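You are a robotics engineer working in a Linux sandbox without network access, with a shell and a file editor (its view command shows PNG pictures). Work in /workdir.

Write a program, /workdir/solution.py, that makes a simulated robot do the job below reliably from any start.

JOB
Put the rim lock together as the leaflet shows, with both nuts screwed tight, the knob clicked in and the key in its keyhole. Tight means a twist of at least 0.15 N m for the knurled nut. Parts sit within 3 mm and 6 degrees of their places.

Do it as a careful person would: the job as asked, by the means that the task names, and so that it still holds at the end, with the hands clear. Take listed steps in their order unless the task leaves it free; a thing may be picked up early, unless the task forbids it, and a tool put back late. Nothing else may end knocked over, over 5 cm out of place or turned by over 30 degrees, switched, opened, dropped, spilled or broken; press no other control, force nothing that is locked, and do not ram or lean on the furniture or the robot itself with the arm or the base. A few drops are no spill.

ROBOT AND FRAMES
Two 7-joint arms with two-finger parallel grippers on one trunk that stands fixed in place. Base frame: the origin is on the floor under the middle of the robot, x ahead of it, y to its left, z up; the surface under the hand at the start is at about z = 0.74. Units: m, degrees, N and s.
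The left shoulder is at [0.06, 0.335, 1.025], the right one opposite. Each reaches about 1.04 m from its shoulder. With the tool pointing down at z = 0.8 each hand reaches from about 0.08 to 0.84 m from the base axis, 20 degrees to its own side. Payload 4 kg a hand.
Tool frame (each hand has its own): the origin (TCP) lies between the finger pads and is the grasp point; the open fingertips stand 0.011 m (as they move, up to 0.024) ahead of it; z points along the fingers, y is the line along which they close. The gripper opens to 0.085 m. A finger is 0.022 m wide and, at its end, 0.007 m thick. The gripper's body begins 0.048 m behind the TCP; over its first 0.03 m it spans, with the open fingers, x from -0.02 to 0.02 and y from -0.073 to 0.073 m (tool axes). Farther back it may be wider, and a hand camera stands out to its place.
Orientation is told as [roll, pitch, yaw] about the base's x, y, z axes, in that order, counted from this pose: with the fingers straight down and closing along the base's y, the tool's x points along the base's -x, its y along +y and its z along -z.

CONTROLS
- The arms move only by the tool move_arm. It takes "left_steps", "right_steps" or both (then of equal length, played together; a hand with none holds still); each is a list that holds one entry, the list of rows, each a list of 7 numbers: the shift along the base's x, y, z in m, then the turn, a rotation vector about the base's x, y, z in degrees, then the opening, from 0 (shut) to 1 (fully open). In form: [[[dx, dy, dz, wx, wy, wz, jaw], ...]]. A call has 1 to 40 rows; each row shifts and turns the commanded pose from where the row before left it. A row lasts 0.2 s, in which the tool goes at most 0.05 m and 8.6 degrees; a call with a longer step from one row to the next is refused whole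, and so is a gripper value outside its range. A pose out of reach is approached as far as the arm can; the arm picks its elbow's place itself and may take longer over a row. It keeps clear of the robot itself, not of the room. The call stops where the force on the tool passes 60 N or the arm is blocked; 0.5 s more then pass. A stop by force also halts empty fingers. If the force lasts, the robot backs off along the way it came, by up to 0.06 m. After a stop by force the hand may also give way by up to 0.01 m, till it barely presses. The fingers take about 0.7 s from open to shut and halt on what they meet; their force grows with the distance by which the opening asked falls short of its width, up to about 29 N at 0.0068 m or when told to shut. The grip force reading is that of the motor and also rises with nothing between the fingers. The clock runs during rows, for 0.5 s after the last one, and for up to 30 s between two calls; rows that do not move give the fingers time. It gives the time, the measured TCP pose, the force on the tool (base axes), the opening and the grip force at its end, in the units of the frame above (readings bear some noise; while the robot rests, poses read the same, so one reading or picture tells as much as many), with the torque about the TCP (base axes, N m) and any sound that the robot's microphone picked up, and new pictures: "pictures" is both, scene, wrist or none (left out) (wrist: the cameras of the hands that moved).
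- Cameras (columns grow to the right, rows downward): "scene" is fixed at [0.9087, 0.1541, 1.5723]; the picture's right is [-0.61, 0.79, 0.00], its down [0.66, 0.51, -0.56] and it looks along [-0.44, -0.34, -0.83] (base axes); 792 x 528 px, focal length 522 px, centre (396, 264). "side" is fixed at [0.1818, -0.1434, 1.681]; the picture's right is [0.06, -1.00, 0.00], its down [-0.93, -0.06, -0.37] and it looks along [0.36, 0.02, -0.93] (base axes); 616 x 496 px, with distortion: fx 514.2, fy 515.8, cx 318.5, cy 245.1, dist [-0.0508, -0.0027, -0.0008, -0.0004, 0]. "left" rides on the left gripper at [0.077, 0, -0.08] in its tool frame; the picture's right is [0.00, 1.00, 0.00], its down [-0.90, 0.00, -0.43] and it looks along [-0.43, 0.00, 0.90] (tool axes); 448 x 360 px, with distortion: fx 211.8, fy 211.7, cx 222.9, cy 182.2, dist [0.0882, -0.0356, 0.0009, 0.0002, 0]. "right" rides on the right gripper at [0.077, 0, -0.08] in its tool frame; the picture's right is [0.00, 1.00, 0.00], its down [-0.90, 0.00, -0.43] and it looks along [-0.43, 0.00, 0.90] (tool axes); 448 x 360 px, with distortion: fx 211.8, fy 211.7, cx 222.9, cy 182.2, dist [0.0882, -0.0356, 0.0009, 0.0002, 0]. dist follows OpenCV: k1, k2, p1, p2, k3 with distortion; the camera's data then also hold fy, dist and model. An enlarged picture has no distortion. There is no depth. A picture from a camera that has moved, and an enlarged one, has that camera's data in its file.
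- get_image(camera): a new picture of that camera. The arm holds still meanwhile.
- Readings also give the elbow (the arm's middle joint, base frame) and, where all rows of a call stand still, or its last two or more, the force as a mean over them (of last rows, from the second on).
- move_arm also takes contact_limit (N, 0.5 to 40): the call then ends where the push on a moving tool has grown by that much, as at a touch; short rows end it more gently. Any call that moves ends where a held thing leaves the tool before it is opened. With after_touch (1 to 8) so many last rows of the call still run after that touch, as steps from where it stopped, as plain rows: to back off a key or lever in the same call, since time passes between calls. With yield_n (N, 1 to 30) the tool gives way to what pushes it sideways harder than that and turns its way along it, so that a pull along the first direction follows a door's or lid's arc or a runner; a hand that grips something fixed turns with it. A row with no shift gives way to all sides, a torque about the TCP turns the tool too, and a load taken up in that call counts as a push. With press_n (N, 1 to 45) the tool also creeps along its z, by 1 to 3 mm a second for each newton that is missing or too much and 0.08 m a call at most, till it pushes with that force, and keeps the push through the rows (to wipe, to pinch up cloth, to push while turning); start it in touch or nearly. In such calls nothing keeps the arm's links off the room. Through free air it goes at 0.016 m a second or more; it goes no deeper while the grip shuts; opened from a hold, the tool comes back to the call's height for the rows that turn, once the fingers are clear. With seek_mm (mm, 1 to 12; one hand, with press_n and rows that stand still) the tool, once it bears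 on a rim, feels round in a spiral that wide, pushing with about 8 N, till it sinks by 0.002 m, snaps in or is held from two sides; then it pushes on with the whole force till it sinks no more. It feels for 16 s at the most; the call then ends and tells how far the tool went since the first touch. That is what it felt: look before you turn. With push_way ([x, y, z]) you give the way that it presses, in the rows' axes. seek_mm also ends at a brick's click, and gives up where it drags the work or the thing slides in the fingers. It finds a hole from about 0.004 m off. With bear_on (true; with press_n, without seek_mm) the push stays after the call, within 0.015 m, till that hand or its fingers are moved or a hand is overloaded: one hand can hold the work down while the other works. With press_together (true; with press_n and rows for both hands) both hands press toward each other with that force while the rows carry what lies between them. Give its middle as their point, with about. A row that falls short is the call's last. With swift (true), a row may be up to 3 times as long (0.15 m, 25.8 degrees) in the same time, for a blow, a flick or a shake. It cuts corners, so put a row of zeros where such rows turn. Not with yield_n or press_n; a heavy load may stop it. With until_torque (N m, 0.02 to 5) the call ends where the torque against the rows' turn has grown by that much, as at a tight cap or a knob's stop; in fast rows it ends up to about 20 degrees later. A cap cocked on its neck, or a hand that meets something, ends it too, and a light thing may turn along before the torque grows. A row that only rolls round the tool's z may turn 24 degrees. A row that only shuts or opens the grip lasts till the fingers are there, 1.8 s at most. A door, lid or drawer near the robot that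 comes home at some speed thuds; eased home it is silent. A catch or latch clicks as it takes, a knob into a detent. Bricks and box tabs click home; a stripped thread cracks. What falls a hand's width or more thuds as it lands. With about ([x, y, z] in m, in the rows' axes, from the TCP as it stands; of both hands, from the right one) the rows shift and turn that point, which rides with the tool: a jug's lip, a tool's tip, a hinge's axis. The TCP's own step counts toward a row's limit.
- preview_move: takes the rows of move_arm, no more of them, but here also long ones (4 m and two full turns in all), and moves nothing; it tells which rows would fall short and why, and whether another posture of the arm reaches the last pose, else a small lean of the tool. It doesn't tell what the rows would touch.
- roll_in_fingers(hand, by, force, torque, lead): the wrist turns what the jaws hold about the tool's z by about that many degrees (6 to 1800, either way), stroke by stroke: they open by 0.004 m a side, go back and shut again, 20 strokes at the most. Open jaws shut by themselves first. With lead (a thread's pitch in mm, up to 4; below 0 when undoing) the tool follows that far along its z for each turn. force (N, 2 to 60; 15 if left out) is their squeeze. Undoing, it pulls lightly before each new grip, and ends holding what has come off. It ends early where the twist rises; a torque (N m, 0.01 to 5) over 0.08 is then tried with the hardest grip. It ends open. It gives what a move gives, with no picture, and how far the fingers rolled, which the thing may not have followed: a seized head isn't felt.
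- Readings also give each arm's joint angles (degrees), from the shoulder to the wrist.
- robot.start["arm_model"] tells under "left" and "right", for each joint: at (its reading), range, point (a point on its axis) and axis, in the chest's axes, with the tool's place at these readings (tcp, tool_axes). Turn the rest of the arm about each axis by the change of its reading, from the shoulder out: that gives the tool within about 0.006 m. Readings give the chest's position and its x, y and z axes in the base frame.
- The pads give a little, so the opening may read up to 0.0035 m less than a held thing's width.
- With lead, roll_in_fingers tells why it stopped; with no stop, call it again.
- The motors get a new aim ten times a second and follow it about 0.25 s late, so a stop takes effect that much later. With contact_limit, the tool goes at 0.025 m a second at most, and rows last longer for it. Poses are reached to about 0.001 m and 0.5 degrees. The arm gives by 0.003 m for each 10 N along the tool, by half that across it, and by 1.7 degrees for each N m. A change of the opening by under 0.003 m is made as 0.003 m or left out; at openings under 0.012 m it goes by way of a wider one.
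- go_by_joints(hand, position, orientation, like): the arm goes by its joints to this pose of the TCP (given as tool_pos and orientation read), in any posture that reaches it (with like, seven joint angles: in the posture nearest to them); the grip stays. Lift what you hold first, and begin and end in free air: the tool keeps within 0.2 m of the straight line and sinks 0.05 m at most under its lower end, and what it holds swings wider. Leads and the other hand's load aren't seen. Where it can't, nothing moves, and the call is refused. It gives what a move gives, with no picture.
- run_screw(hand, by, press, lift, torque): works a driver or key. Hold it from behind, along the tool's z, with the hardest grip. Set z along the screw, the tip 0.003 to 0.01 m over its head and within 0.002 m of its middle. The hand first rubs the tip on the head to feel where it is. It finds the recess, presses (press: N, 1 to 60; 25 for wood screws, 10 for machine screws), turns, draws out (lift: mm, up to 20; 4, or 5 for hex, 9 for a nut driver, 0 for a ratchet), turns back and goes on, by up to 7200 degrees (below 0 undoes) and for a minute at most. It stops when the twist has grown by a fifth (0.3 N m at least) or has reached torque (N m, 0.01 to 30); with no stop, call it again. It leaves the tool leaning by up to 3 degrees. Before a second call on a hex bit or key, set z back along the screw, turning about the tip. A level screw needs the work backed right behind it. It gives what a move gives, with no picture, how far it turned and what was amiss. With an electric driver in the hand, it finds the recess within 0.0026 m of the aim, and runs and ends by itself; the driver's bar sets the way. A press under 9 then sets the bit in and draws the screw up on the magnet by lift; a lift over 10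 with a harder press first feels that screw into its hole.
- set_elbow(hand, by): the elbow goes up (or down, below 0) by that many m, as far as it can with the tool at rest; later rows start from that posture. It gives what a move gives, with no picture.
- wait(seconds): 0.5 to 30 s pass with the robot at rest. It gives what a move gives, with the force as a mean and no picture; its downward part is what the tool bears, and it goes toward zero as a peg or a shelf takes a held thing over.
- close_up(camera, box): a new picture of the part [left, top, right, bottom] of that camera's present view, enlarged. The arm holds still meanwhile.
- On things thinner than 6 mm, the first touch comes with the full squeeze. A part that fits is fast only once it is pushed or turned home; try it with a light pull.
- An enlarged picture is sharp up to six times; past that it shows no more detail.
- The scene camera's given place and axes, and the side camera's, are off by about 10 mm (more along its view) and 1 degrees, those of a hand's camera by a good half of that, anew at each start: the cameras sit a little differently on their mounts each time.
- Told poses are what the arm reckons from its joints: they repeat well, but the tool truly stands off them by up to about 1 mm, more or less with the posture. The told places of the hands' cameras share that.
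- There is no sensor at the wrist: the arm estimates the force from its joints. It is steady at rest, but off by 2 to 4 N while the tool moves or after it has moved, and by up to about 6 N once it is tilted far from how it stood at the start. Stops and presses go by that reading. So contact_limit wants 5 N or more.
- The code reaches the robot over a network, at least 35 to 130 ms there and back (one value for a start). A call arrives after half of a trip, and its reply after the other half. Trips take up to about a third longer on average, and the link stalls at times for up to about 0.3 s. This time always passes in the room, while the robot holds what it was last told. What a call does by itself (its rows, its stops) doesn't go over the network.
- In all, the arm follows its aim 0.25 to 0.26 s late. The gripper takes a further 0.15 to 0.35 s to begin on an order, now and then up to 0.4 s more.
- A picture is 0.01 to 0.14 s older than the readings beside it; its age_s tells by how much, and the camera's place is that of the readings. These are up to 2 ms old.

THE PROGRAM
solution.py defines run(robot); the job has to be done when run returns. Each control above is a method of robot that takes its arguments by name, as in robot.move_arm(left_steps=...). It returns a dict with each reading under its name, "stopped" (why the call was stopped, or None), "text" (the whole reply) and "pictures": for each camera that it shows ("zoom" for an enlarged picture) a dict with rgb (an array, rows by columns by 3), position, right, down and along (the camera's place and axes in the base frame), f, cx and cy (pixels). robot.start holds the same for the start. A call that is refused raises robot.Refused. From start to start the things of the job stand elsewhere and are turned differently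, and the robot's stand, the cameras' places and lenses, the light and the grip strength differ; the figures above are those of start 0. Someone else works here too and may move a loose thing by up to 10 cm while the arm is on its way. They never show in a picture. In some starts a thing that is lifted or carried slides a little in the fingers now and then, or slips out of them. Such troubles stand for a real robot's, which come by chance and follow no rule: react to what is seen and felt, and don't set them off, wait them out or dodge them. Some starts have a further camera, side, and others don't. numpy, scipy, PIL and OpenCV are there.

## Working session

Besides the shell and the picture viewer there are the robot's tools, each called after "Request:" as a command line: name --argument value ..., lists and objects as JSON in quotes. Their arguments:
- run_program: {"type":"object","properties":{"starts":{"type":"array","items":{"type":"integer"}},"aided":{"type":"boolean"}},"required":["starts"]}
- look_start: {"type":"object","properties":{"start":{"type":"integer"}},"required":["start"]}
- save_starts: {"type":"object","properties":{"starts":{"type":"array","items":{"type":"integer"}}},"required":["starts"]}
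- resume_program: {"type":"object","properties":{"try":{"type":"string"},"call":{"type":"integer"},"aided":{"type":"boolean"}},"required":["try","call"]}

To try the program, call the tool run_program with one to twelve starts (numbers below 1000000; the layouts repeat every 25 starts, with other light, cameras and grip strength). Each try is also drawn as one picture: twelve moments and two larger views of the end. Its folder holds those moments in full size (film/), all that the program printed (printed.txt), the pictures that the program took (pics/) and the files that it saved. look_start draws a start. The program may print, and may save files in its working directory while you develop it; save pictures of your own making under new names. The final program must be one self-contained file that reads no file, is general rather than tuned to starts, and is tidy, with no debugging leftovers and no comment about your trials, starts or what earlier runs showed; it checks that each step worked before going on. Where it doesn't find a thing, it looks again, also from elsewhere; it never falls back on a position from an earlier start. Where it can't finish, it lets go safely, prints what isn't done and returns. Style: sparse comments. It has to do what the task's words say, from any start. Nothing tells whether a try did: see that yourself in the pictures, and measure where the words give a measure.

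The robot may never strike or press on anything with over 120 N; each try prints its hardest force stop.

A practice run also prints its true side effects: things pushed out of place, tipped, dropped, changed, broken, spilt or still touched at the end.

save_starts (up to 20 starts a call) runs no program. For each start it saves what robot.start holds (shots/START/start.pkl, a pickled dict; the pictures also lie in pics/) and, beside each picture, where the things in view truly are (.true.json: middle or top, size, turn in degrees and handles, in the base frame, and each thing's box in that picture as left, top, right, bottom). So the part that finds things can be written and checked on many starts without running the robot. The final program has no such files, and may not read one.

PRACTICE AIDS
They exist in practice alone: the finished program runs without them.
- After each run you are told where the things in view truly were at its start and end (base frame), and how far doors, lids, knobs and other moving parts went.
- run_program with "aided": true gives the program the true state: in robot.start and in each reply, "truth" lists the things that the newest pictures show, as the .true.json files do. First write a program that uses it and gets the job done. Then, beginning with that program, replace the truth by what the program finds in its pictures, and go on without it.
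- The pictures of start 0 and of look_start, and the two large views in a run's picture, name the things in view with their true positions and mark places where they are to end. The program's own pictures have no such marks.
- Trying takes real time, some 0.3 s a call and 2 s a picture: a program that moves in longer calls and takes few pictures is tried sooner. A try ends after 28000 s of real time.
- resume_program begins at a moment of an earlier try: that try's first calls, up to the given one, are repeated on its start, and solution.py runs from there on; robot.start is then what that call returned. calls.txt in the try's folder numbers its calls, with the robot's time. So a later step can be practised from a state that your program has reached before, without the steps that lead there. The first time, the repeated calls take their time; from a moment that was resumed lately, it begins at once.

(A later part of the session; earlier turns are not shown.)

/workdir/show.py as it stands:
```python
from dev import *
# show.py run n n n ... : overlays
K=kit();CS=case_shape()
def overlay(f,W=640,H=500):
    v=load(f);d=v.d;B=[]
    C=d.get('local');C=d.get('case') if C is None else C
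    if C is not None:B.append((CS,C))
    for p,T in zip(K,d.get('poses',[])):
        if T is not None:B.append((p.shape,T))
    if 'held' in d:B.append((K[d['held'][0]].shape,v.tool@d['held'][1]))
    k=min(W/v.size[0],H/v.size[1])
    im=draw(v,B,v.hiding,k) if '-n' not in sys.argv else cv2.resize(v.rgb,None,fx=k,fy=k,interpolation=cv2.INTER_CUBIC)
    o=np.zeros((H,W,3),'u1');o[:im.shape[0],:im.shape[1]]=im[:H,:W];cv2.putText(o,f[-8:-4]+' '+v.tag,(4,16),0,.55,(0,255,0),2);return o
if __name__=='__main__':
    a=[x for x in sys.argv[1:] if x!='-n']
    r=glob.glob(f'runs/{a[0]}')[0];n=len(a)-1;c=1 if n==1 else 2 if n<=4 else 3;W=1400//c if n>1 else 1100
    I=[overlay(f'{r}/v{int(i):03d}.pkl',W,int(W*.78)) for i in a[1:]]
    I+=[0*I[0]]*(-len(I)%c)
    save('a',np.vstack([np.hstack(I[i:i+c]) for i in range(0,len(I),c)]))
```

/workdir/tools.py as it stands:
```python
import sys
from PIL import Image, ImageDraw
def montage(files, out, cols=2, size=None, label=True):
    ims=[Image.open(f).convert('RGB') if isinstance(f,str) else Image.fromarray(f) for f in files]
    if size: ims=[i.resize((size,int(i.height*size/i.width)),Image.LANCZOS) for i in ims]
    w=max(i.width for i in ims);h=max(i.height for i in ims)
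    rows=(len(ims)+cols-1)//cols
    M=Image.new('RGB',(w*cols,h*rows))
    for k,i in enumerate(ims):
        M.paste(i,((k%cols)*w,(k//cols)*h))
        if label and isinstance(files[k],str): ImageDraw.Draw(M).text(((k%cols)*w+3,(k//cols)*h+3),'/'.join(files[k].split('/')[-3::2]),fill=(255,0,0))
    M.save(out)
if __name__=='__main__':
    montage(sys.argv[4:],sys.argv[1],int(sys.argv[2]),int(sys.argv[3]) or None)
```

```bash
cd /workdir; grep -E 'v[0-9]+ .*door key' runs/020_start4/log.txt | head -20; cat dev.py
```

```text
 256       [v137 inspect door key] ERR [-0.11 -0.11 -0.22] tilt 5/4 yaw 90/-90
 256       [v138 inspect door key] ERR [-0.11 -0.11 -0.22] tilt 5/4 yaw 90/-90
 256       [v139 hover door key] ERR [-0.2 -0.2 -0.1] tilt 5/4 yaw 90/-90
 261       [v140 inspect door key] ERR [ 0.29 -0.42 -0.13] tilt 88/90 yaw 163/162
 261       [v141 inspect door key] ERR [ 0.29 -0.42 -0.13] tilt 88/90 yaw 163/162
 265       [v142 hover door key] ERR [ 0.43 -0.67 -0.34] tilt 88/90 yaw 164/162
 265       [v143 held door key] ERR tool [ 0.99 -1.06 -0.31] tilt 68/66 yaw -31/-10
 265       [v144 hover door key] ERR [-0.4   1.09  1.55] tilt 69/66 yaw -26/-10
 266       [v145 held door key] ERR tool [-0.79  0.16 -1.8 ] tilt 2/2 yaw -90/-90
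 269       [v146 inspect door key] ERR [ 0.62  0.78 -8.08] tilt 78/70 yaw 3/-90
 269       [v147 inspect door key] ERR [ 0.62  0.78 -8.08] tilt 78/70 yaw 3/-90
 280       [v150 inspect door key] ERR [ -3.14  -2.28 -17.3 ] tilt 85/70 yaw -177/-90
 280       [v151 inspect door key] ERR [ -3.14  -2.28 -17.3 ] tilt 85/70 yaw -177/-90
 293       [v158 inspect door key] ERR [  0.81   0.66 -25.17] tilt 73/70 yaw 176/-90
 293       [v159 inspect door key] ERR [  0.81   0.66 -25.17] tilt 73/70 yaw 176/-90
 300       [v160 hover door key] ERR [  4.48   1.21 -25.28] tilt 73/70 yaw 175/-90
 306       [v161 inspect door key] ERR [  0.25   0.75 -26.02] tilt 75/70 yaw 172/-90
 306       [v162 inspect door key] ERR [  0.25   0.75 -26.02] tilt 75/70 yaw 172/-90
 328       [v163 inspect door key] ERR [  0.28   1.1  -27.36] tilt 70/70 yaw 175/-90
 328       [v164 inspect door key] ERR [  0.28   1.1  -27.36] tilt 70/70 yaw 175/-90
import numpy as np, cv2, pickle, sys, glob, json
np.set_printoptions(precision=3,suppress=True,linewidth=160)
exec(open('/workdir/src/a_geom.py').read())
from tools import montage
def camT(p):
    return pose(p['position'],Rotation.from_matrix(np.array([p['right'],p['down'],p['along']]).T).as_matrix())
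def ortho_grid(p,delta,frame,box,z,s=6,grid=5,gamma=1.0,axes=(0,1,2)):
    u0,u1,v0,v1=box
    U,V=np.meshgrid(np.arange(u0,u1,1/s),np.arange(v1,v0,-1/s))
    P=np.zeros(U.shape+(3,));P[...,axes[0]]=U;P[...,axes[1]]=V;P[...,axes[2]]=z
    c=apply(inv(camT(p)@delta)@frame,P*MM)
    x=(p['f']*c[...,0]/c[...,2]+p['cx']).astype('f4');y=(p['f']*c[...,1]/c[...,2]+p['cy']).astype('f4')
    im=cv2.remap(p['rgb'],x,y,cv2.INTER_CUBIC)
    im=(255*(im/255.)**gamma).astype('u1');ov=im.copy()
    for u in range(int(np.ceil(u0/grid))*grid,int(u1),grid):
        cv2.line(ov,(int((u-u0)*s),0),(int((u-u0)*s),im.shape[0]),(255,0,0) if u%(2*grid)==0 else (0,160,255))
    for v in range(int(np.ceil(v0/grid))*grid,int(v1),grid):
        cv2.line(ov,(0,int((v1-v)*s)),(im.shape[1],int((v1-v)*s)),(255,0,0) if v%(2*grid)==0 else (0,160,255))
    im=cv2.addWeighted(im,0.7,ov,0.3,0)
    for u in range(int(np.ceil(u0/grid/2))*grid*2,int(u1),grid*2):cv2.putText(im,str(u),(int((u-u0)*s)-8,12),0,0.4,(255,0,0))
    for v in range(int(np.ceil(v0/grid/2))*grid*2,int(v1),grid*2):cv2.putText(im,str(v),(0,int((v1-v)*s)+4),0,0.4,(255,0,0))
    return im
import re
for f in sorted(glob.glob('/workdir/src/[b-y]_*.py')):exec(compile(open(f).read(),f,'exec'))
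def draw(view,bodies,others=(),k=1,col=(255,0,0)):
    im=cv2.resize(view.rgb,None,fx=k,fy=k,interpolation=cv2.INTER_CUBIC).copy()
    for m,T in bodies:
        i=m.outline(apply(inv(T),view.eye));p=apply(T,m.points[i])
        p=p[view.inside(view.project(p)[0])]
        if not len(p):continue
        p=p[in_sight([*bodies,*others],view.eye,p)]
        for u,v in np.rint((view.project(p)[0]+0.5)*k-0.5).astype(int):im[v,u]=col
    return im
class Param:
    def __init__(s,src):
        s.src=src;s.x=np.array([float(v) for v in re.findall(r'~(-?[\d.]+)',src)]);s.x0=s.x.copy()
    def text(s,x=None,fmt='%r'):
        it=iter(s.x if x is None else x)
        return re.sub(r'~(-?[\d.]+)',lambda m:fmt%float(next(it)),s.src)
    def model(s,x=None):
        g=dict(globals());exec(s.text(x,'(%r)'),g);return Model(g['S'])
def bundle(items,mount,iters=6,shape=True,jit=0.3,reach=2,free_mount=True,verbose=True,widths=None):
    """items: dict(P,T,views,prior,others,held). Joint shape, pose, mount and per-view jitter."""
    views=list({id(v):v for it in items for v in it['views']}.values());vi={id(v):i for i,v in enumerate(views)}
    for v in views:
        if not hasattr(v,'jit'):v.jit=np.zeros(3)
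    for it in items:it.setdefault('tot',np.zeros(6))
    for k in range(iters):
        for v in views:v.T=pose(v.jit)@v.told@mount
        prior=[np.r_[[6e-3]*3,[0.012]*3]*(1 if free_mount else 1e-5),np.full(3*len(views),jit*MM)];bias=[untwist(mount)*free_mount,np.concatenate([v.jit for v in views])]
        n=6+3*len(views)
        for it in items:
            it['o']=n;n+=6+len(it['P'].x)
            prior+=[np.array(it['prior'])*np.repeat([MM,np.pi/180],3),np.full(len(it['P'].x),1.5 if shape else 1e-5)];bias+=[it['tot'],(it['P'].x-it['P'].x0)*shape]
        TR=[];JS=[];own=[]
        for it in items:
            P=it['P'];m=it['m']=P.model();dE=[]
            if shape:
              for j in range(len(P.x)):
                x=P.x.copy();x[j]+=0.01;dE.append((P.model(x).edges[:,:2]-m.edges[:,:2])/0.01)
            for v in it['views']:
                F=v.tool if it.get('held') else np.eye(4);T=F@it['T']
                t=v.trace(m,T,it.get('others',()),reach*MM,900)
                if not t:continue
                J=np.zeros((len(t.index),n));J[:,:6]=-t.jacobian(v.T[:3,:3],v.eye);i=6+3*vi[id(v)];J[:,i:i+3]=-t.push*(not it.get('held'))
                o=it['o'];J[:,o:o+6]=t.jacobian(F[:3,:3],apply(T,m.centre))
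                e,f=m.edge[t.index],m.frac[t.index][:,None]
                for j,d in enumerate(dE):J[:,o+6+j]=((d[e,0]*(1-f)+d[e,1]*f)*(t.push@T[:3,:3])).sum(1)
                TR.append(t);JS.append(J);own.append(it)
        w=widths[k] if widths else max(1.2,5*0.65**k)
        x=solve(TR,JS,np.zeros(n),np.concatenate(prior),np.concatenate(bias),(w,w,w))
        mount=mount@twist(x[:6])
        for i,v in enumerate(views):v.jit=v.jit+x[6+3*i:9+3*i]
        sd=0*x
        for it in items:
            o=it['o'];c=pose(apply(it['T'],it['m'].centre));it['T']=c@twist(x[o:o+6])@inv(c)@it['T'];it['tot']+=x[o:o+6]
            it['P'].x=it['P'].x+x[o+6:o+6+len(it['P'].x)];it['sd']=sd[o+6:o+6+len(it['P'].x)]
            it['score']=np.mean([t.match(J@x,1.3*t.tolerance)[1].mean() for t,J,w_ in zip(TR,JS,own) if w_ is it])
    for v in views:v.T=pose(v.jit)@v.told@mount
    for it in items:it['m']=it['P'].model()
    if verbose:
        print('mount',untwist(mount)*np.repeat([1e3,57.3],3),'jit',np.std([v.jit for v in views],0)*1e3)
        for it in items:
            print('#',it.get('name'),'score %.2f'%it['score'],it['T'][:3,3]*1e3,'yaw %.2f lean %.2f'%(heading(it['T']),lean(it['T'])),'weak',np.flatnonzero(it['sd']>0.3))
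            if shape:print(it['P'].text(fmt='~%.1f'))
    return mount

def load(f):
    d=pickle.load(open(f,'rb'));v=View(dict(rgb=cv2.imdecode(d['png'],1),f=d['f'],cx=d['c'][0],cy=d['c'][1]),d['tool'],d['camera'],d['width']);v.d=d;v.tag=d['tag'];return v
def loadrun(r,kind=None):
    F=sorted(glob.glob(f'/workdir/runs/{r}*/v*.pkl'))
    return [load(f) for f in F if kind is None or pickle.load(open(f,'rb'))['tag'][0]==kind]
def mosaic(V,C,box,z=0,s=1.6,grid=50):
    u0,u1,v0,v1=box
    U,W=np.meshgrid(np.arange(u0,u1,1/s),np.arange(v1,v0,-1/s))
    P=apply(C,np.dstack([U,W,0*U+z])*MM);best=np.full(U.shape,9.);im=np.zeros(U.shape+(3,),'u1')
    for v in V:
        uv,_=v.project(P);d=np.where(v.inside(uv),np.linalg.norm((P-v.eye)[...,:2],axis=-1),9)
        im[d<best]=sample(v.rgb,uv[...,0],uv[...,1])[d<best];best=np.minimum(best,d)
    if grid:
      for u in range(int(np.ceil(u0/grid))*grid,u1,grid):cv2.line(im,(int((u-u0)*s),0),(int((u-u0)*s),9999),(255,0,0));cv2.putText(im,str(u),(int((u-u0)*s),12),0,.45,(255,0,0))
      for v in range(int(np.ceil(v0/grid))*grid,v1,grid):cv2.line(im,(0,int((v1-v)*s)),(9999,int((v1-v)*s)),(255,0,0));cv2.putText(im,str(v),(0,int((v1-v)*s)),0,.45,(255,0,0))
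    return im
def survey(s):
    r='010_start8' if s==8 else f'011_start{s}'
    V=[load(f) for f in sorted(glob.glob(f'/workdir/runs/{r}/v*.pkl')) if pickle.load(open(f,'rb'))['tag'][0]=='survey']
    return V,V[0].d['case']
def save(name,im):cv2.imwrite(f'/workdir/tmp/{name}.png',np.ascontiguousarray(im[...,::-1]))
def LOG(*a):print(*a,flush=True)
def DUMP(*a,**k):pass
class FakeRobot:
    def __init__(s,k):s.start=pickle.load(open(f'/workdir/shots/{k}/start.pkl','rb'))
def layout(s):
    C,F,L,P=pickle.load(open(f'/workdir/data/lay{s}.pkl','rb'))
    b=Job(FakeRobot(s));b.case=C;b.fixtures=list(zip([b.case_shape,lever_board_shape(),key_board_shape()],F));b.blinds=[(leaflet_room(),L),(surroundings(),C)]
    for p,T in zip(b.parts,P):p.T=T
    b.key.holder=b.key.T
    for a in b.arms:a.T=a.aim=a.home
    return b
```

```bash
cd /workdir; export OMP_NUM_THREADS=1 OPENBLAS_NUM_THREADS=1; ./py show.py 020_start6 28 32 40 78 -n; cp tmp/a.png tmp/b.png; ./py show.py 020_start4 140 145 146 147 
```

```text
(no output)
```

View /workdir/tmp/b.png

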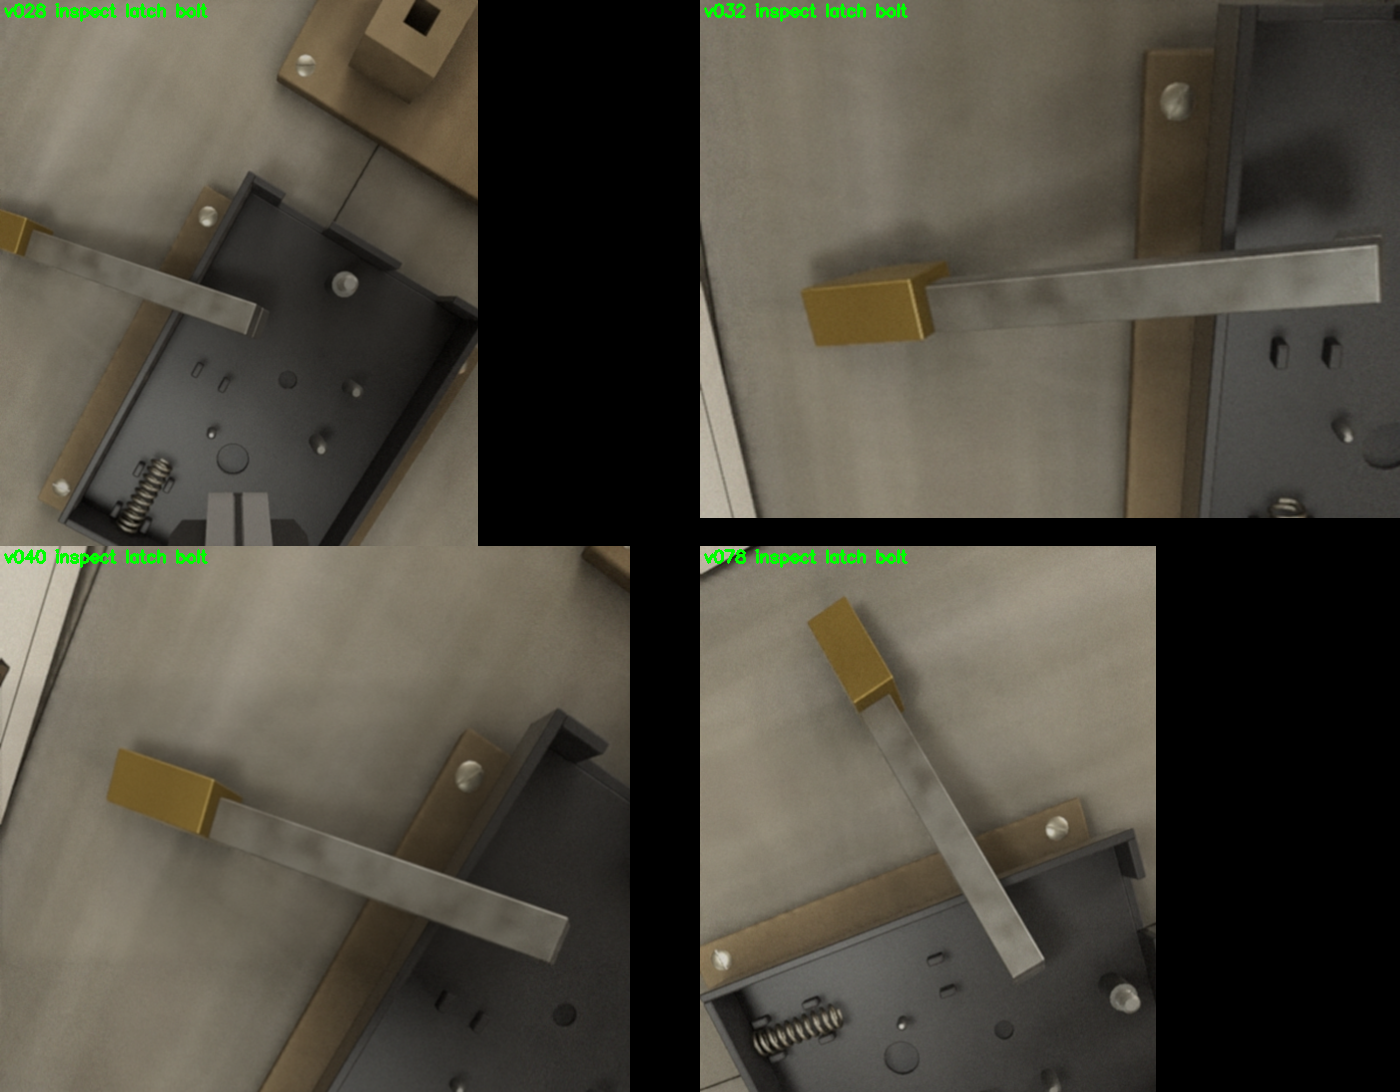

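View /workdir/tmp/a.png

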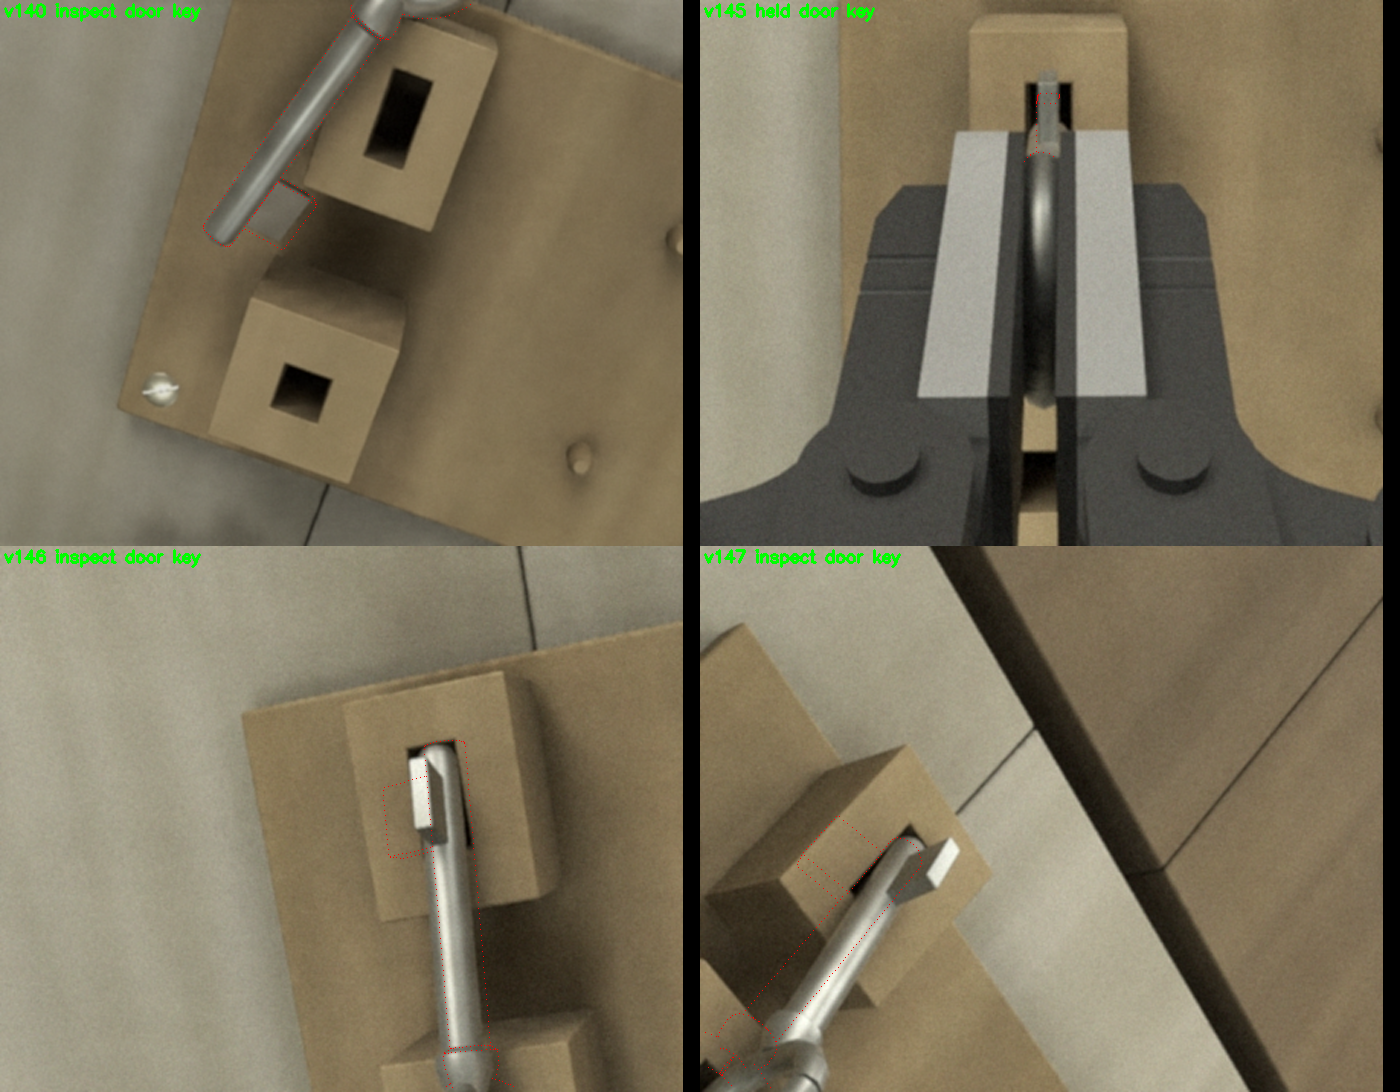

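```bash
cd /workdir; for f in runs/01[2-8]*/; do l=$f/log.txt; [ -f $l ] || l=$f/printed.txt; n=$(grep -c -E 'slipped|left the tool' $l); [ $n -gt 0 ] && { echo "=== $l"; grep -E -B3 -A7 'slipped' $l | grep -v -E '^ *[0-9]+ +([0-9]+ [0-9] \[)|\[v[0-9]|misfit|SAVE' | cut -c1-170; }; done 2>/dev/null | head -150
```

```text
=== runs/012_start0//printed.txt
  40    trim [-0.58 -0.13  0.33] [0.05 0.1  0.48]
  40  closed 10.1 10 [ 0.18  0.77 -0.01 -0.01  0.06 -0.04]
  40    swing stopped: stopped (right hand): the held thing left the tool; the commanded pose is now the measured one
  40 TROUBLE the latch spring slipped out of the fingers
  43        0 [0.46 0.06] 0.53
  45        1 [0.26 0.25] 0.29
  47  inspect latch spring 0.55 [0.1  0.09 0.12 0.07 0.11] [26.85 93.98  5.24] moved [  2.23  -5.42 -52.67] up [-0.76 -0.65 -0.  ]
  47 PLAN latch spring right 1.7 open 19 tilts 0 1
  47  hover 0.62 [ 0.25 -0.01  0.09] 0.1
=== runs/014_start0//printed.txt
  77  closed 17.6 17.8 [ 0.1  -0.61  0.45 -0.03  0.    0.01]
  77    swing stopped: stopped (right hand): the held thing left the tool; the commanded pose is now the measured one
  77 TROUBLE the follower slipped out of the fingers
  79        0 [0.09 0.13] 0.14
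  80        1 [0.14 0.08] 0.14
  80        2 [0.05 0.1 ] 0.13
  81        3 [0.06 0.22] 0.25
  81  inspect follower 0.25 [0.09 0.07 0.06 0.06 0.1 ] [-34.91  23.07  17.55] moved [ 31.47  27.   -40.73] up [ 0.08 -0.06 -0.99]
--
  89  closed 17.2 17.8 [ 0.39  0.81 -0.68 -0.19 -0.06  0.22]
  90    stopped: stopped in row 1 (left hand): the held thing left the tool; the commanded pose is now the measured o F [-1.9 -0.4 -0.3]
  90 TROUBLE the follower slipped out of the fingers
  91        0 [0.57 0.12] 0.57
  91        1 [0.15 0.12] 0.23
  92        2 [0.15 0.05] 0.34
  92        3 [0.35 0.09] 0.41
  92  inspect follower 0.58 [0.1  0.12 0.08 0.09 0.13] [ 37.1  -11.04  26.08] moved [-16.87  -8.39 -44.41] up [-0.  0.  1.]
--
  97  closed 19.1 19.8 [ 0.37  0.19  0.56 -0.06  0.3  -0.22]
  97    stopped: stopped in row 1 (right hand): the held thing left the tool; the commanded pose is now the measured  F [ 1.7  0.5 -0.3]
  97 TROUBLE the brass lever slipped out of the fingers
  98        0 [0.74 0.16] 0.74
  99  inspect brass lever 0.77 [0.11 0.12 0.11 0.11 0.12] [-191.14  -36.97   18.86] moved [  0.57   1.13 -45.13] up [-0.   -0.01  1.  ]
  99 PLAN brass lever right 2.7 open 28.8 tilts 1 0
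  99  hover 0.81 [-0.21  0.36  0.18] 0.3
=== runs/014_start8//printed.txt
  77  closed 18.0 17.8 [-0.15 -0.    0.45  0.09  0.05 -0.01]
  77    swing stopped: stopped (right hand): the held thing left the tool; the commanded pose is now the measured one
  77 TROUBLE the follower slipped out of the fingers
  79        0 [0.69 0.57] 0.69
  79        1 [0.2  0.19] 0.21
  80        2 [0.22 0.11] 0.3
  80        3 [0.45 0.39] 0.45
  80  inspect follower 0.69 [0.1  0.11 0.1  0.12 0.09] [-62.52 -83.08  10.97] moved [ -2.87   0.72 -63.94] up [-0.    0.01  1.  ]
=== runs/018_start1//printed.txt
  66  closed 19.9 19.6 [ 0.67  0.44  0.57  0.18  0.18 -0.05]
  66    stopped: stopped in row 3 (right hand): the held thing left the tool; the commanded pose is now the measured  F [ 0.   1.  -0.4]
Trying again: the dead bolt slipped out of the fingers.
  66  inspect dead bolt 0.72 [0.73 0.71 0.73 0.73 0.73] [-245.45 -187.88    7.38] moved [ 1.01 -2.77 -0.41] up [0.02 0.   1.  ] fall -1.1 -0.4
  66 PLAN dead bolt left 3.4 open 19.6 28.6 tilts 1 0 skew 0 to [ 33.05 -24.    21.5 ] [ 0. -0.  1.]
  66  hover 0.55 [ 0.24 -0.47 -0.11] 0.5
=== runs/018_start10//printed.txt
  64  closed 19.1 19.8 [ 0.05  0.47  0.68 -0.12  0.24  0.13]
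  64    stopped: stopped in row 4 (left hand): the held thing left the tool; the commanded pose is now the measured o F [-0.2  0.1 -0.1]
Trying again: the brass lever slipped out of the fingers.
  64  inspect brass lever 0.8 [0.8  0.79 0.8  0.59 0.8 ] [-189.94  -39.59   19.  ] moved [-0.1   0.43 -0.17] up [-0.    0.01  1.  ] fall 0.3 0.1
  65 PLAN brass lever left 2.9 open 19.8 28.8 tilts 0 0 skew 0 to [ 13.5 -24.   23.8] [-0. -0.  1.]
  65  hover 0.79 [0.63 1.02 0.08] 0.2
=== runs/018_start11//printed.txt
  63  closed 9.9 10 [ 0.29  0.68 -0.58  0.26  0.02 -0.2 ]
  63    swing stopped: stopped (right hand): the held thing left the tool; the commanded pose is now the measured one
Trying again: the latch spring slipped out of the fingers.
  77  inspect latch spring 0.46 [0.07 0.08 0.06 0.07 0.07] [-11.22   6.42  19.74] moved [-34.94  26.02 -21.22] up [ 0.06 -1.    0.02] fall 0.9 0.1
--
  85  closed 17.6 17.8 [-0.07  0.37 -0.6   0.24 -0.18 -0.07]
  85    swing stopped: stopped (right hand): the held thing left the tool; the commanded pose is now the measured one
Trying again: the follower slipped out of the fingers.
  87  inspect follower 0.62 [0.11 0.11 0.13 0.11 0.1 ] [-39.47 -39.9   26.75] moved [-10.23  31.   -11.41] up [ 0.49 -0.    0.87] fall 2.2 0.4
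  87 ASIDE follower right 7.4 open 17.8 26.8 tilts 25 36 skew 0 to [ 140.01 -150.     10.29] [0. 0. 1.]
=== runs/018_start3//printed.txt
 133  closed 8.0 7.6 [ 0.23 -0.25  1.3   0.08  0.01 -0.2 ]
 133    swing stopped: stopped (left hand): the held thing left the tool; the commanded pose is now the measured one
Trying again: the latch bolt slipped out of the fingers.
 135  inspect latch bolt 0.81 [0.14 0.14 0.19 0.19 0.14] [ -7.34 -97.56   9.71] moved [-16.7    0.25  -9.27] up [ 0.05 -1.    0.01] fall -1.2 -0.1
--
 166  closed 20.0 19.6 [-0.07 -0.4  -0.07  0.06  0.08  0.13]
 166    swing stopped: stopped (left hand): the held thing left the tool; the commanded pose is now the measured one
Trying again: the dead bolt slipped out of the fingers.
 166  inspect dead bolt 0.76 [0.71 0.31 0.43 0.26 0.43] [ 197.39 -111.19    7.14] moved [-1.71 -6.16 -0.6 ] up [0.01 0.01 1.  ] fall -1.0 -0.8
 166 PLAN dead bolt left 3.9 open 19.6 28.6 tilts 1 0 skew 0 to [ 33.05 -24.    21.5 ] [ 0. -0.  1.]
 166  hover 0.75 [-0.29  0.07 -0.57] 0.3
=== runs/018_start5//printed.txt
  76  closed 17.7 17.8 [-1.13 -0.34  0.28  0.04  0.13  0.03]
  76    stopped: stopped in row 3 (left hand): the held thing left the tool; the commanded pose is now the measured o F [-0.6  1.  -2. ]
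Trying again: the follower slipped out of the fingers.
  78  inspect follower 0.84 [0.19 0.16 0.18 0.22 0.15] [ -27.13 -155.16    7.72] moved [ -6.23 -10.7    0.31] up [-0.95 -0.32 -0.  ] fall 1.0 0.3
--
  85  closed 18.0 17.8 [ 0.62  0.16  0.28 -0.06  0.09  0.04]
  85    SOUND 426 heard: thud, thud
  85    swing stopped: stopped (right hand): the held thing left the tool; the commanded pose is now the measured one
Trying again: the follower slipped out of the fingers.
```

```bash
cd /workdir; for d in runs/018_* runs/020_*; do echo $d $(stat -c %y $d/solution.py | cut -c12-19) $(ls -t $d | head -1) $(stat -c %y $d/$(ls -t $d | head -1) | cut -c12-19) $(wc -l < $d/calls.txt) $(tail -1 $d/calls.txt | cut -c1-60); done; grep -h 'held .*ERR' runs/020_start4/log.txt | cut -c1-120; nproc; free -g | head -2; df -h /workdir | tail -1
```

```text
runs/018_start1 12:01:59 film 12:25:16 800 800 1421.9 s go_by_joints
runs/018_start10 12:02:01 film 12:24:08 738 738 1314.6 s go_by_joints
runs/018_start11 12:01:36 film 12:14:06 468 468 703.8 s go_by_joints
runs/018_start3 12:02:01 film 12:32:05 1061 1061 1827.7 s go_by_joints
runs/018_start4 12:01:36 film 12:32:35 1132 1132 1822.3 s go_by_joints
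runs/018_start5 12:01:36 film 12:35:30 1496 1496 1624.2 s go_by_joints
runs/018_start6 12:01:59 film 12:24:13 712 712 1268.2 s go_by_joints
runs/018_start9 12:01:37 film 12:15:40 584 584 826.1 s go_by_joints
runs/020_start4 13:20:22 film 14:09:21 1711 1711 2645.4 s go_by_joints
runs/020_start5 13:20:20 film 13:44:54 332 332 704.1 s go_by_joints
runs/020_start6 13:20:21 film 14:08:17 1875 1875 2047.1 s go_by_joints
runs/020_start9 13:20:22 film 13:39:16 272 272 599.3 s go_by_joints
  56       [v010 held latch spring] ERR tool [-3.21 -0.15  3.73] tilt 90/5 yaw -177/91
  57       [v011 held latch spring] ERR tool [ 2.25  0.02 -0.76] tilt 63/27 yaw 114/90
  58       [v012 held latch spring] ERR tool [ 2.37 -0.36 -1.81] tilt 76/11 yaw 26/-35
  83       [v016 held latch spring] ERR tool [-0.2  -0.42 -0.19] tilt 90/108 yaw -151/-61
 103       [v020 held latch spring] ERR tool [ 0.13 -0.27  0.2 ] tilt 90/104 yaw -179/-90
 104       [v021 held latch spring] ERR tool [ 0.11  0.15 -0.31] tilt 90/104 yaw -179/-90
 117       [v029 held latch bolt] ERR tool [ 0.27  0.02 -0.65] tilt 34/33 yaw -163/-162
 118       [v031 held latch bolt] ERR tool [ 0.11  0.41 -0.24] tilt 3/2 yaw -60/-60
 119       [v035 held latch bolt] ERR tool [ 1.31  0.15 -1.93] tilt 2/0 yaw -90/-90
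 119       [v036 held latch bolt] ERR tool [ 1.18  0.01 -2.12] tilt 0/3 yaw -90/-90
 120       [v037 held latch bolt] ERR tool [ 1.42  0.19 -2.37] tilt 0/2 yaw -90/-90
 120       [v038 held latch bolt] ERR tool [ 0.99 -0.13 -2.69] tilt 0/2 yaw -90/-90
 121       [v039 held latch bolt] ERR tool [ 1.04 -0.02 -2.79] tilt 1/2 yaw -90/-90
 155       [v049 held follower] ERR tool [ 0.43 -0.18 -1.63] tilt 86/86 yaw -18/-18
 155       [v051 held follower] ERR tool [ 1.1   0.42 -1.24] tilt 0/0 yaw -60/-59
 157       [v055 held follower] ERR tool [ 0.48 -0.15 -0.77] tilt 1/0 yaw -89/-89
 157       [v056 held follower] ERR tool [ 0.55 -0.14 -0.39] tilt 0/0 yaw -90/-89
 159       [v061 held dead bolt] ERR tool [ 0.4   0.14 -0.18] tilt 1/0 yaw -90/-90
 160       [v062 held dead bolt] ERR tool [ 0.12  0.18 -0.37] tilt 0/2 yaw -90/-90
 163       [v070 held brass lever] ERR tool [-0.04 -0.63  0.53] tilt 0/0 yaw -90/-90
 163       [v071 held brass lever] ERR tool [-0.23 -0.4   0.25] tilt 0/1 yaw -90/-90
 167       [v079 held blued lever] ERR tool [ 0.69  0.57 -1.18] tilt 1/1 yaw -90/-90
 167       [v080 held blued lever] ERR tool [ 1.17  1.09 -0.94] tilt 1/1 yaw -90/-90
 178       [v094 held lock cover] ERR tool [ 0.18  0.65 -0.7 ] tilt 0/0 yaw -83/-83
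 178       [v095 held lock cover] ERR tool [ 0.51  0.66 -0.25] tilt 0/0 yaw -90/-90
 233       [v106 held knurled nut] ERR tool [ 2.42  0.35 -1.95] tilt 18/19 yaw -50/93
 233       [v108 held knurled nut] ERR tool [0.22 0.47 0.47] tilt 0/1 yaw 150/-65
 235       [v112 held knurled nut] ERR tool [ 0.17  0.07 -0.25] tilt 0/1 yaw 180/-39
 235       [v113 held knurled nut] ERR tool [ 0.54 -0.33 -0.46] tilt 0/1 yaw -180/-39
 238       [v121 held knurled nut] ERR tool [-0.51  0.35  0.31] tilt 0/2 yaw -30/71
 238       [v122 held knurled nut] ERR tool [-0.31  0.18 -0.07] tilt 1/1 yaw -30/71
 251       [v134 held door knob] ERR tool [-0.18  0.46 -0.64] tilt 0/0 yaw -86/-176
 251       [v135 held door knob] ERR tool [ 0.49  0.27 -0.45] tilt 0/0 yaw -90/180
 265       [v143 held door key] ERR tool [ 0.99 -1.06 -0.31] tilt 68/66 yaw -31/-10
 266       [v145 held door key] ERR tool [-0.79  0.16 -1.8 ] tilt 2/2 yaw -90/-90
2
               total        used        free      shared  buff/cache   available
Mem:               3           0           3           0           0           3
/dev/vda        252G  4.8G   77G   6% /
```

```bash
cd /workdir; for f in runs/018_*/printed.txt; do echo == $f; grep -E '^ *[0-9]+ +held|PLAN|ASIDE|Trying|down' $f | awk '{ if ($2=="PLAN"||$2=="ASIDE") p=$3" "$4; else if ($2=="held") { s=$0; gsub(/[\[\]]/," ",s); n=split(s,a," "); m=0; for(i=4;i<=6;i++) m+=a[i]*a[i]; r=0; for(i=7;i<=9;i++) r+=a[i]*a[i]; if (m>2.5||r>9) print p, $0 } else if ($1=="Trying") print }' | cut -c1-150; done
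```

```text
== runs/018_start1/printed.txt
door knob   57  held 0.62 [-3.77  0.07 -2.69] [-13.62 -11.93  -2.91]
latch bolt   58  held 0.72 [2.02 0.   0.65] [ 0.79  9.01 -0.17]
latch bolt   58  held 0.79 [ 0.26 -0.2  -0.54] [-0.59 12.22  0.34]
latch bolt   59  held 0.75 [0.14 0.17 2.56] [-0.12 -0.68 -0.33]
Trying again: the latch bolt has turned in the fingers.
Trying again: the dead bolt slipped out of the fingers.
dead bolt   67  held 0.7 [-0.1   0.02  0.64] [-0.48  3.08 -0.13]
brass lever   68  held 0.77 [ 0.59 -0.18  0.57] [ 0.01 -3.48  0.23]
door knob   86  held 0.74 [-0.07 -0.06 -0.18] [1.98 0.23 2.8 ]
door key   88  held 0.61 [-1.59  0.25  0.61] [ 0.75  1.06 -0.08]
door key   88  held 0.61 [-2.57 -0.07  3.11] [ 0.11 -0.85 -0.84]
== runs/018_start10/printed.txt
Trying again: the latch bolt is not where it was.
Trying again: the brass lever slipped out of the fingers.
door knob   78  held 0.62 [ 1.8   0.23 -3.02] [ 1.17  1.55 -1.62]
door key   82  held 0.76 [-1.29  0.01  1.96] [ 0.09  0.26 -0.51]
== runs/018_start11/printed.txt
Trying again: the latch spring slipped out of the fingers.
latch spring   78  held 0.57 [-5.66 -0.11  2.34] [ 1.71  5.63 -0.06]
latch spring   78  held 0.42 [-4.65 -0.37  5.22] [-0.09 -0.85  0.47]
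Trying again: the follower slipped out of the fingers.
== runs/018_start3/printed.txt
Trying again: the latch spring is not where it was.
Trying again: the latch spring is not where it was.
Trying again: the latch bolt slipped out of the fingers.
Trying again: the dead bolt slipped out of the fingers.
door knob  188  held 0.84 [ 0.21 -0.12  0.3 ] [-2.45  0.07 -4.04]
door key  190  held 0.71 [-2.21  0.1   1.95] [ 0.37  0.42 -3.05]
door key  190  held 0.71 [-2.07  0.    2.24] [-0.25  0.44  1.1 ]
Trying again: there is no way to grip the door key.
Trying again: there is no way to grip the door key.
Trying again: there is no way to grip the door key.
Trying again: the door key does not come free.
Trying again: there is no way to grip the door key.
Trying again: the door key is not where it was.
Trying again: the door key does not come free.
Trying again: the door key does not come free.
== runs/018_start4/printed.txt
latch spring   53  held 0.63 [-1.65  0.23  2.03] [0.26 0.47 0.16]
latch spring   54  held 0.46 [-4.63 -0.3   3.85] [-1.64 22.59  1.52]
latch spring   54  held 0.57 [ 7.14  0.72 -3.19] [-1.08 10.57  0.51]
Trying again: the latch spring has turned in the fingers.
Trying again: the latch spring is not where it was.
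latch spring   83  held 0.5 [-1.    0.23  1.38] [ 0.36 -0.36 -0.62]
latch bolt   86  held 0.81 [-0.1   0.22 -1.61] [-2.02 -0.78  0.14]
door key  111  held 0.75 [-2.06  0.13  5.62] [ 0.38  4.34 -0.77]
door key  111  held 0.65 [-1.93  0.15  1.59] [ 0.7  -1.93 -2.64]
Trying again: there is no way to grip the door key.
Trying again: there is no way to grip the door key.
Trying again: the door key does not come free.
Trying again: there is no way to grip the door key.
Trying again: the door key does not come free.
Trying again: the door key was not found.
Trying again: there is no way to grip the door key.
Trying again: the door key is not where it was.
== runs/018_start5/printed.txt
latch bolt   62  held 0.87 [-0.28  0.68 -2.92] [-0.85 -3.14 -0.05]
latch bolt   64  held 0.87 [ 0.01 -0.03  1.79] [-0.69 -0.63  0.19]
Trying again: the latch bolt does not go in.
Trying again: the follower slipped out of the fingers.
Trying again: the follower slipped out of the fingers.
Trying again: the follower was not found.
Trying again: the follower was not found.
Trying again: the follower was not found.
Trying again: the follower was not found.
Trying again: the follower was not found.
== runs/018_start6/printed.txt
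latch bolt  111  held 0.66 [ 0.01  0.51 -3.28] [-0.96 -0.95  0.39]
blued lever  123  held 0.68 [-1.17  0.79  1.01] [-0.32 -2.64 -0.39]
door knob  138  held 0.64 [ 1.27  0.98 -0.57] [-1.76  2.24 -3.1 ]
== runs/018_start9/printed.txt
follower right   60  held 0.69 [ 2.46  0.24 -1.92] [-1.21  2.97 -0.16]
```

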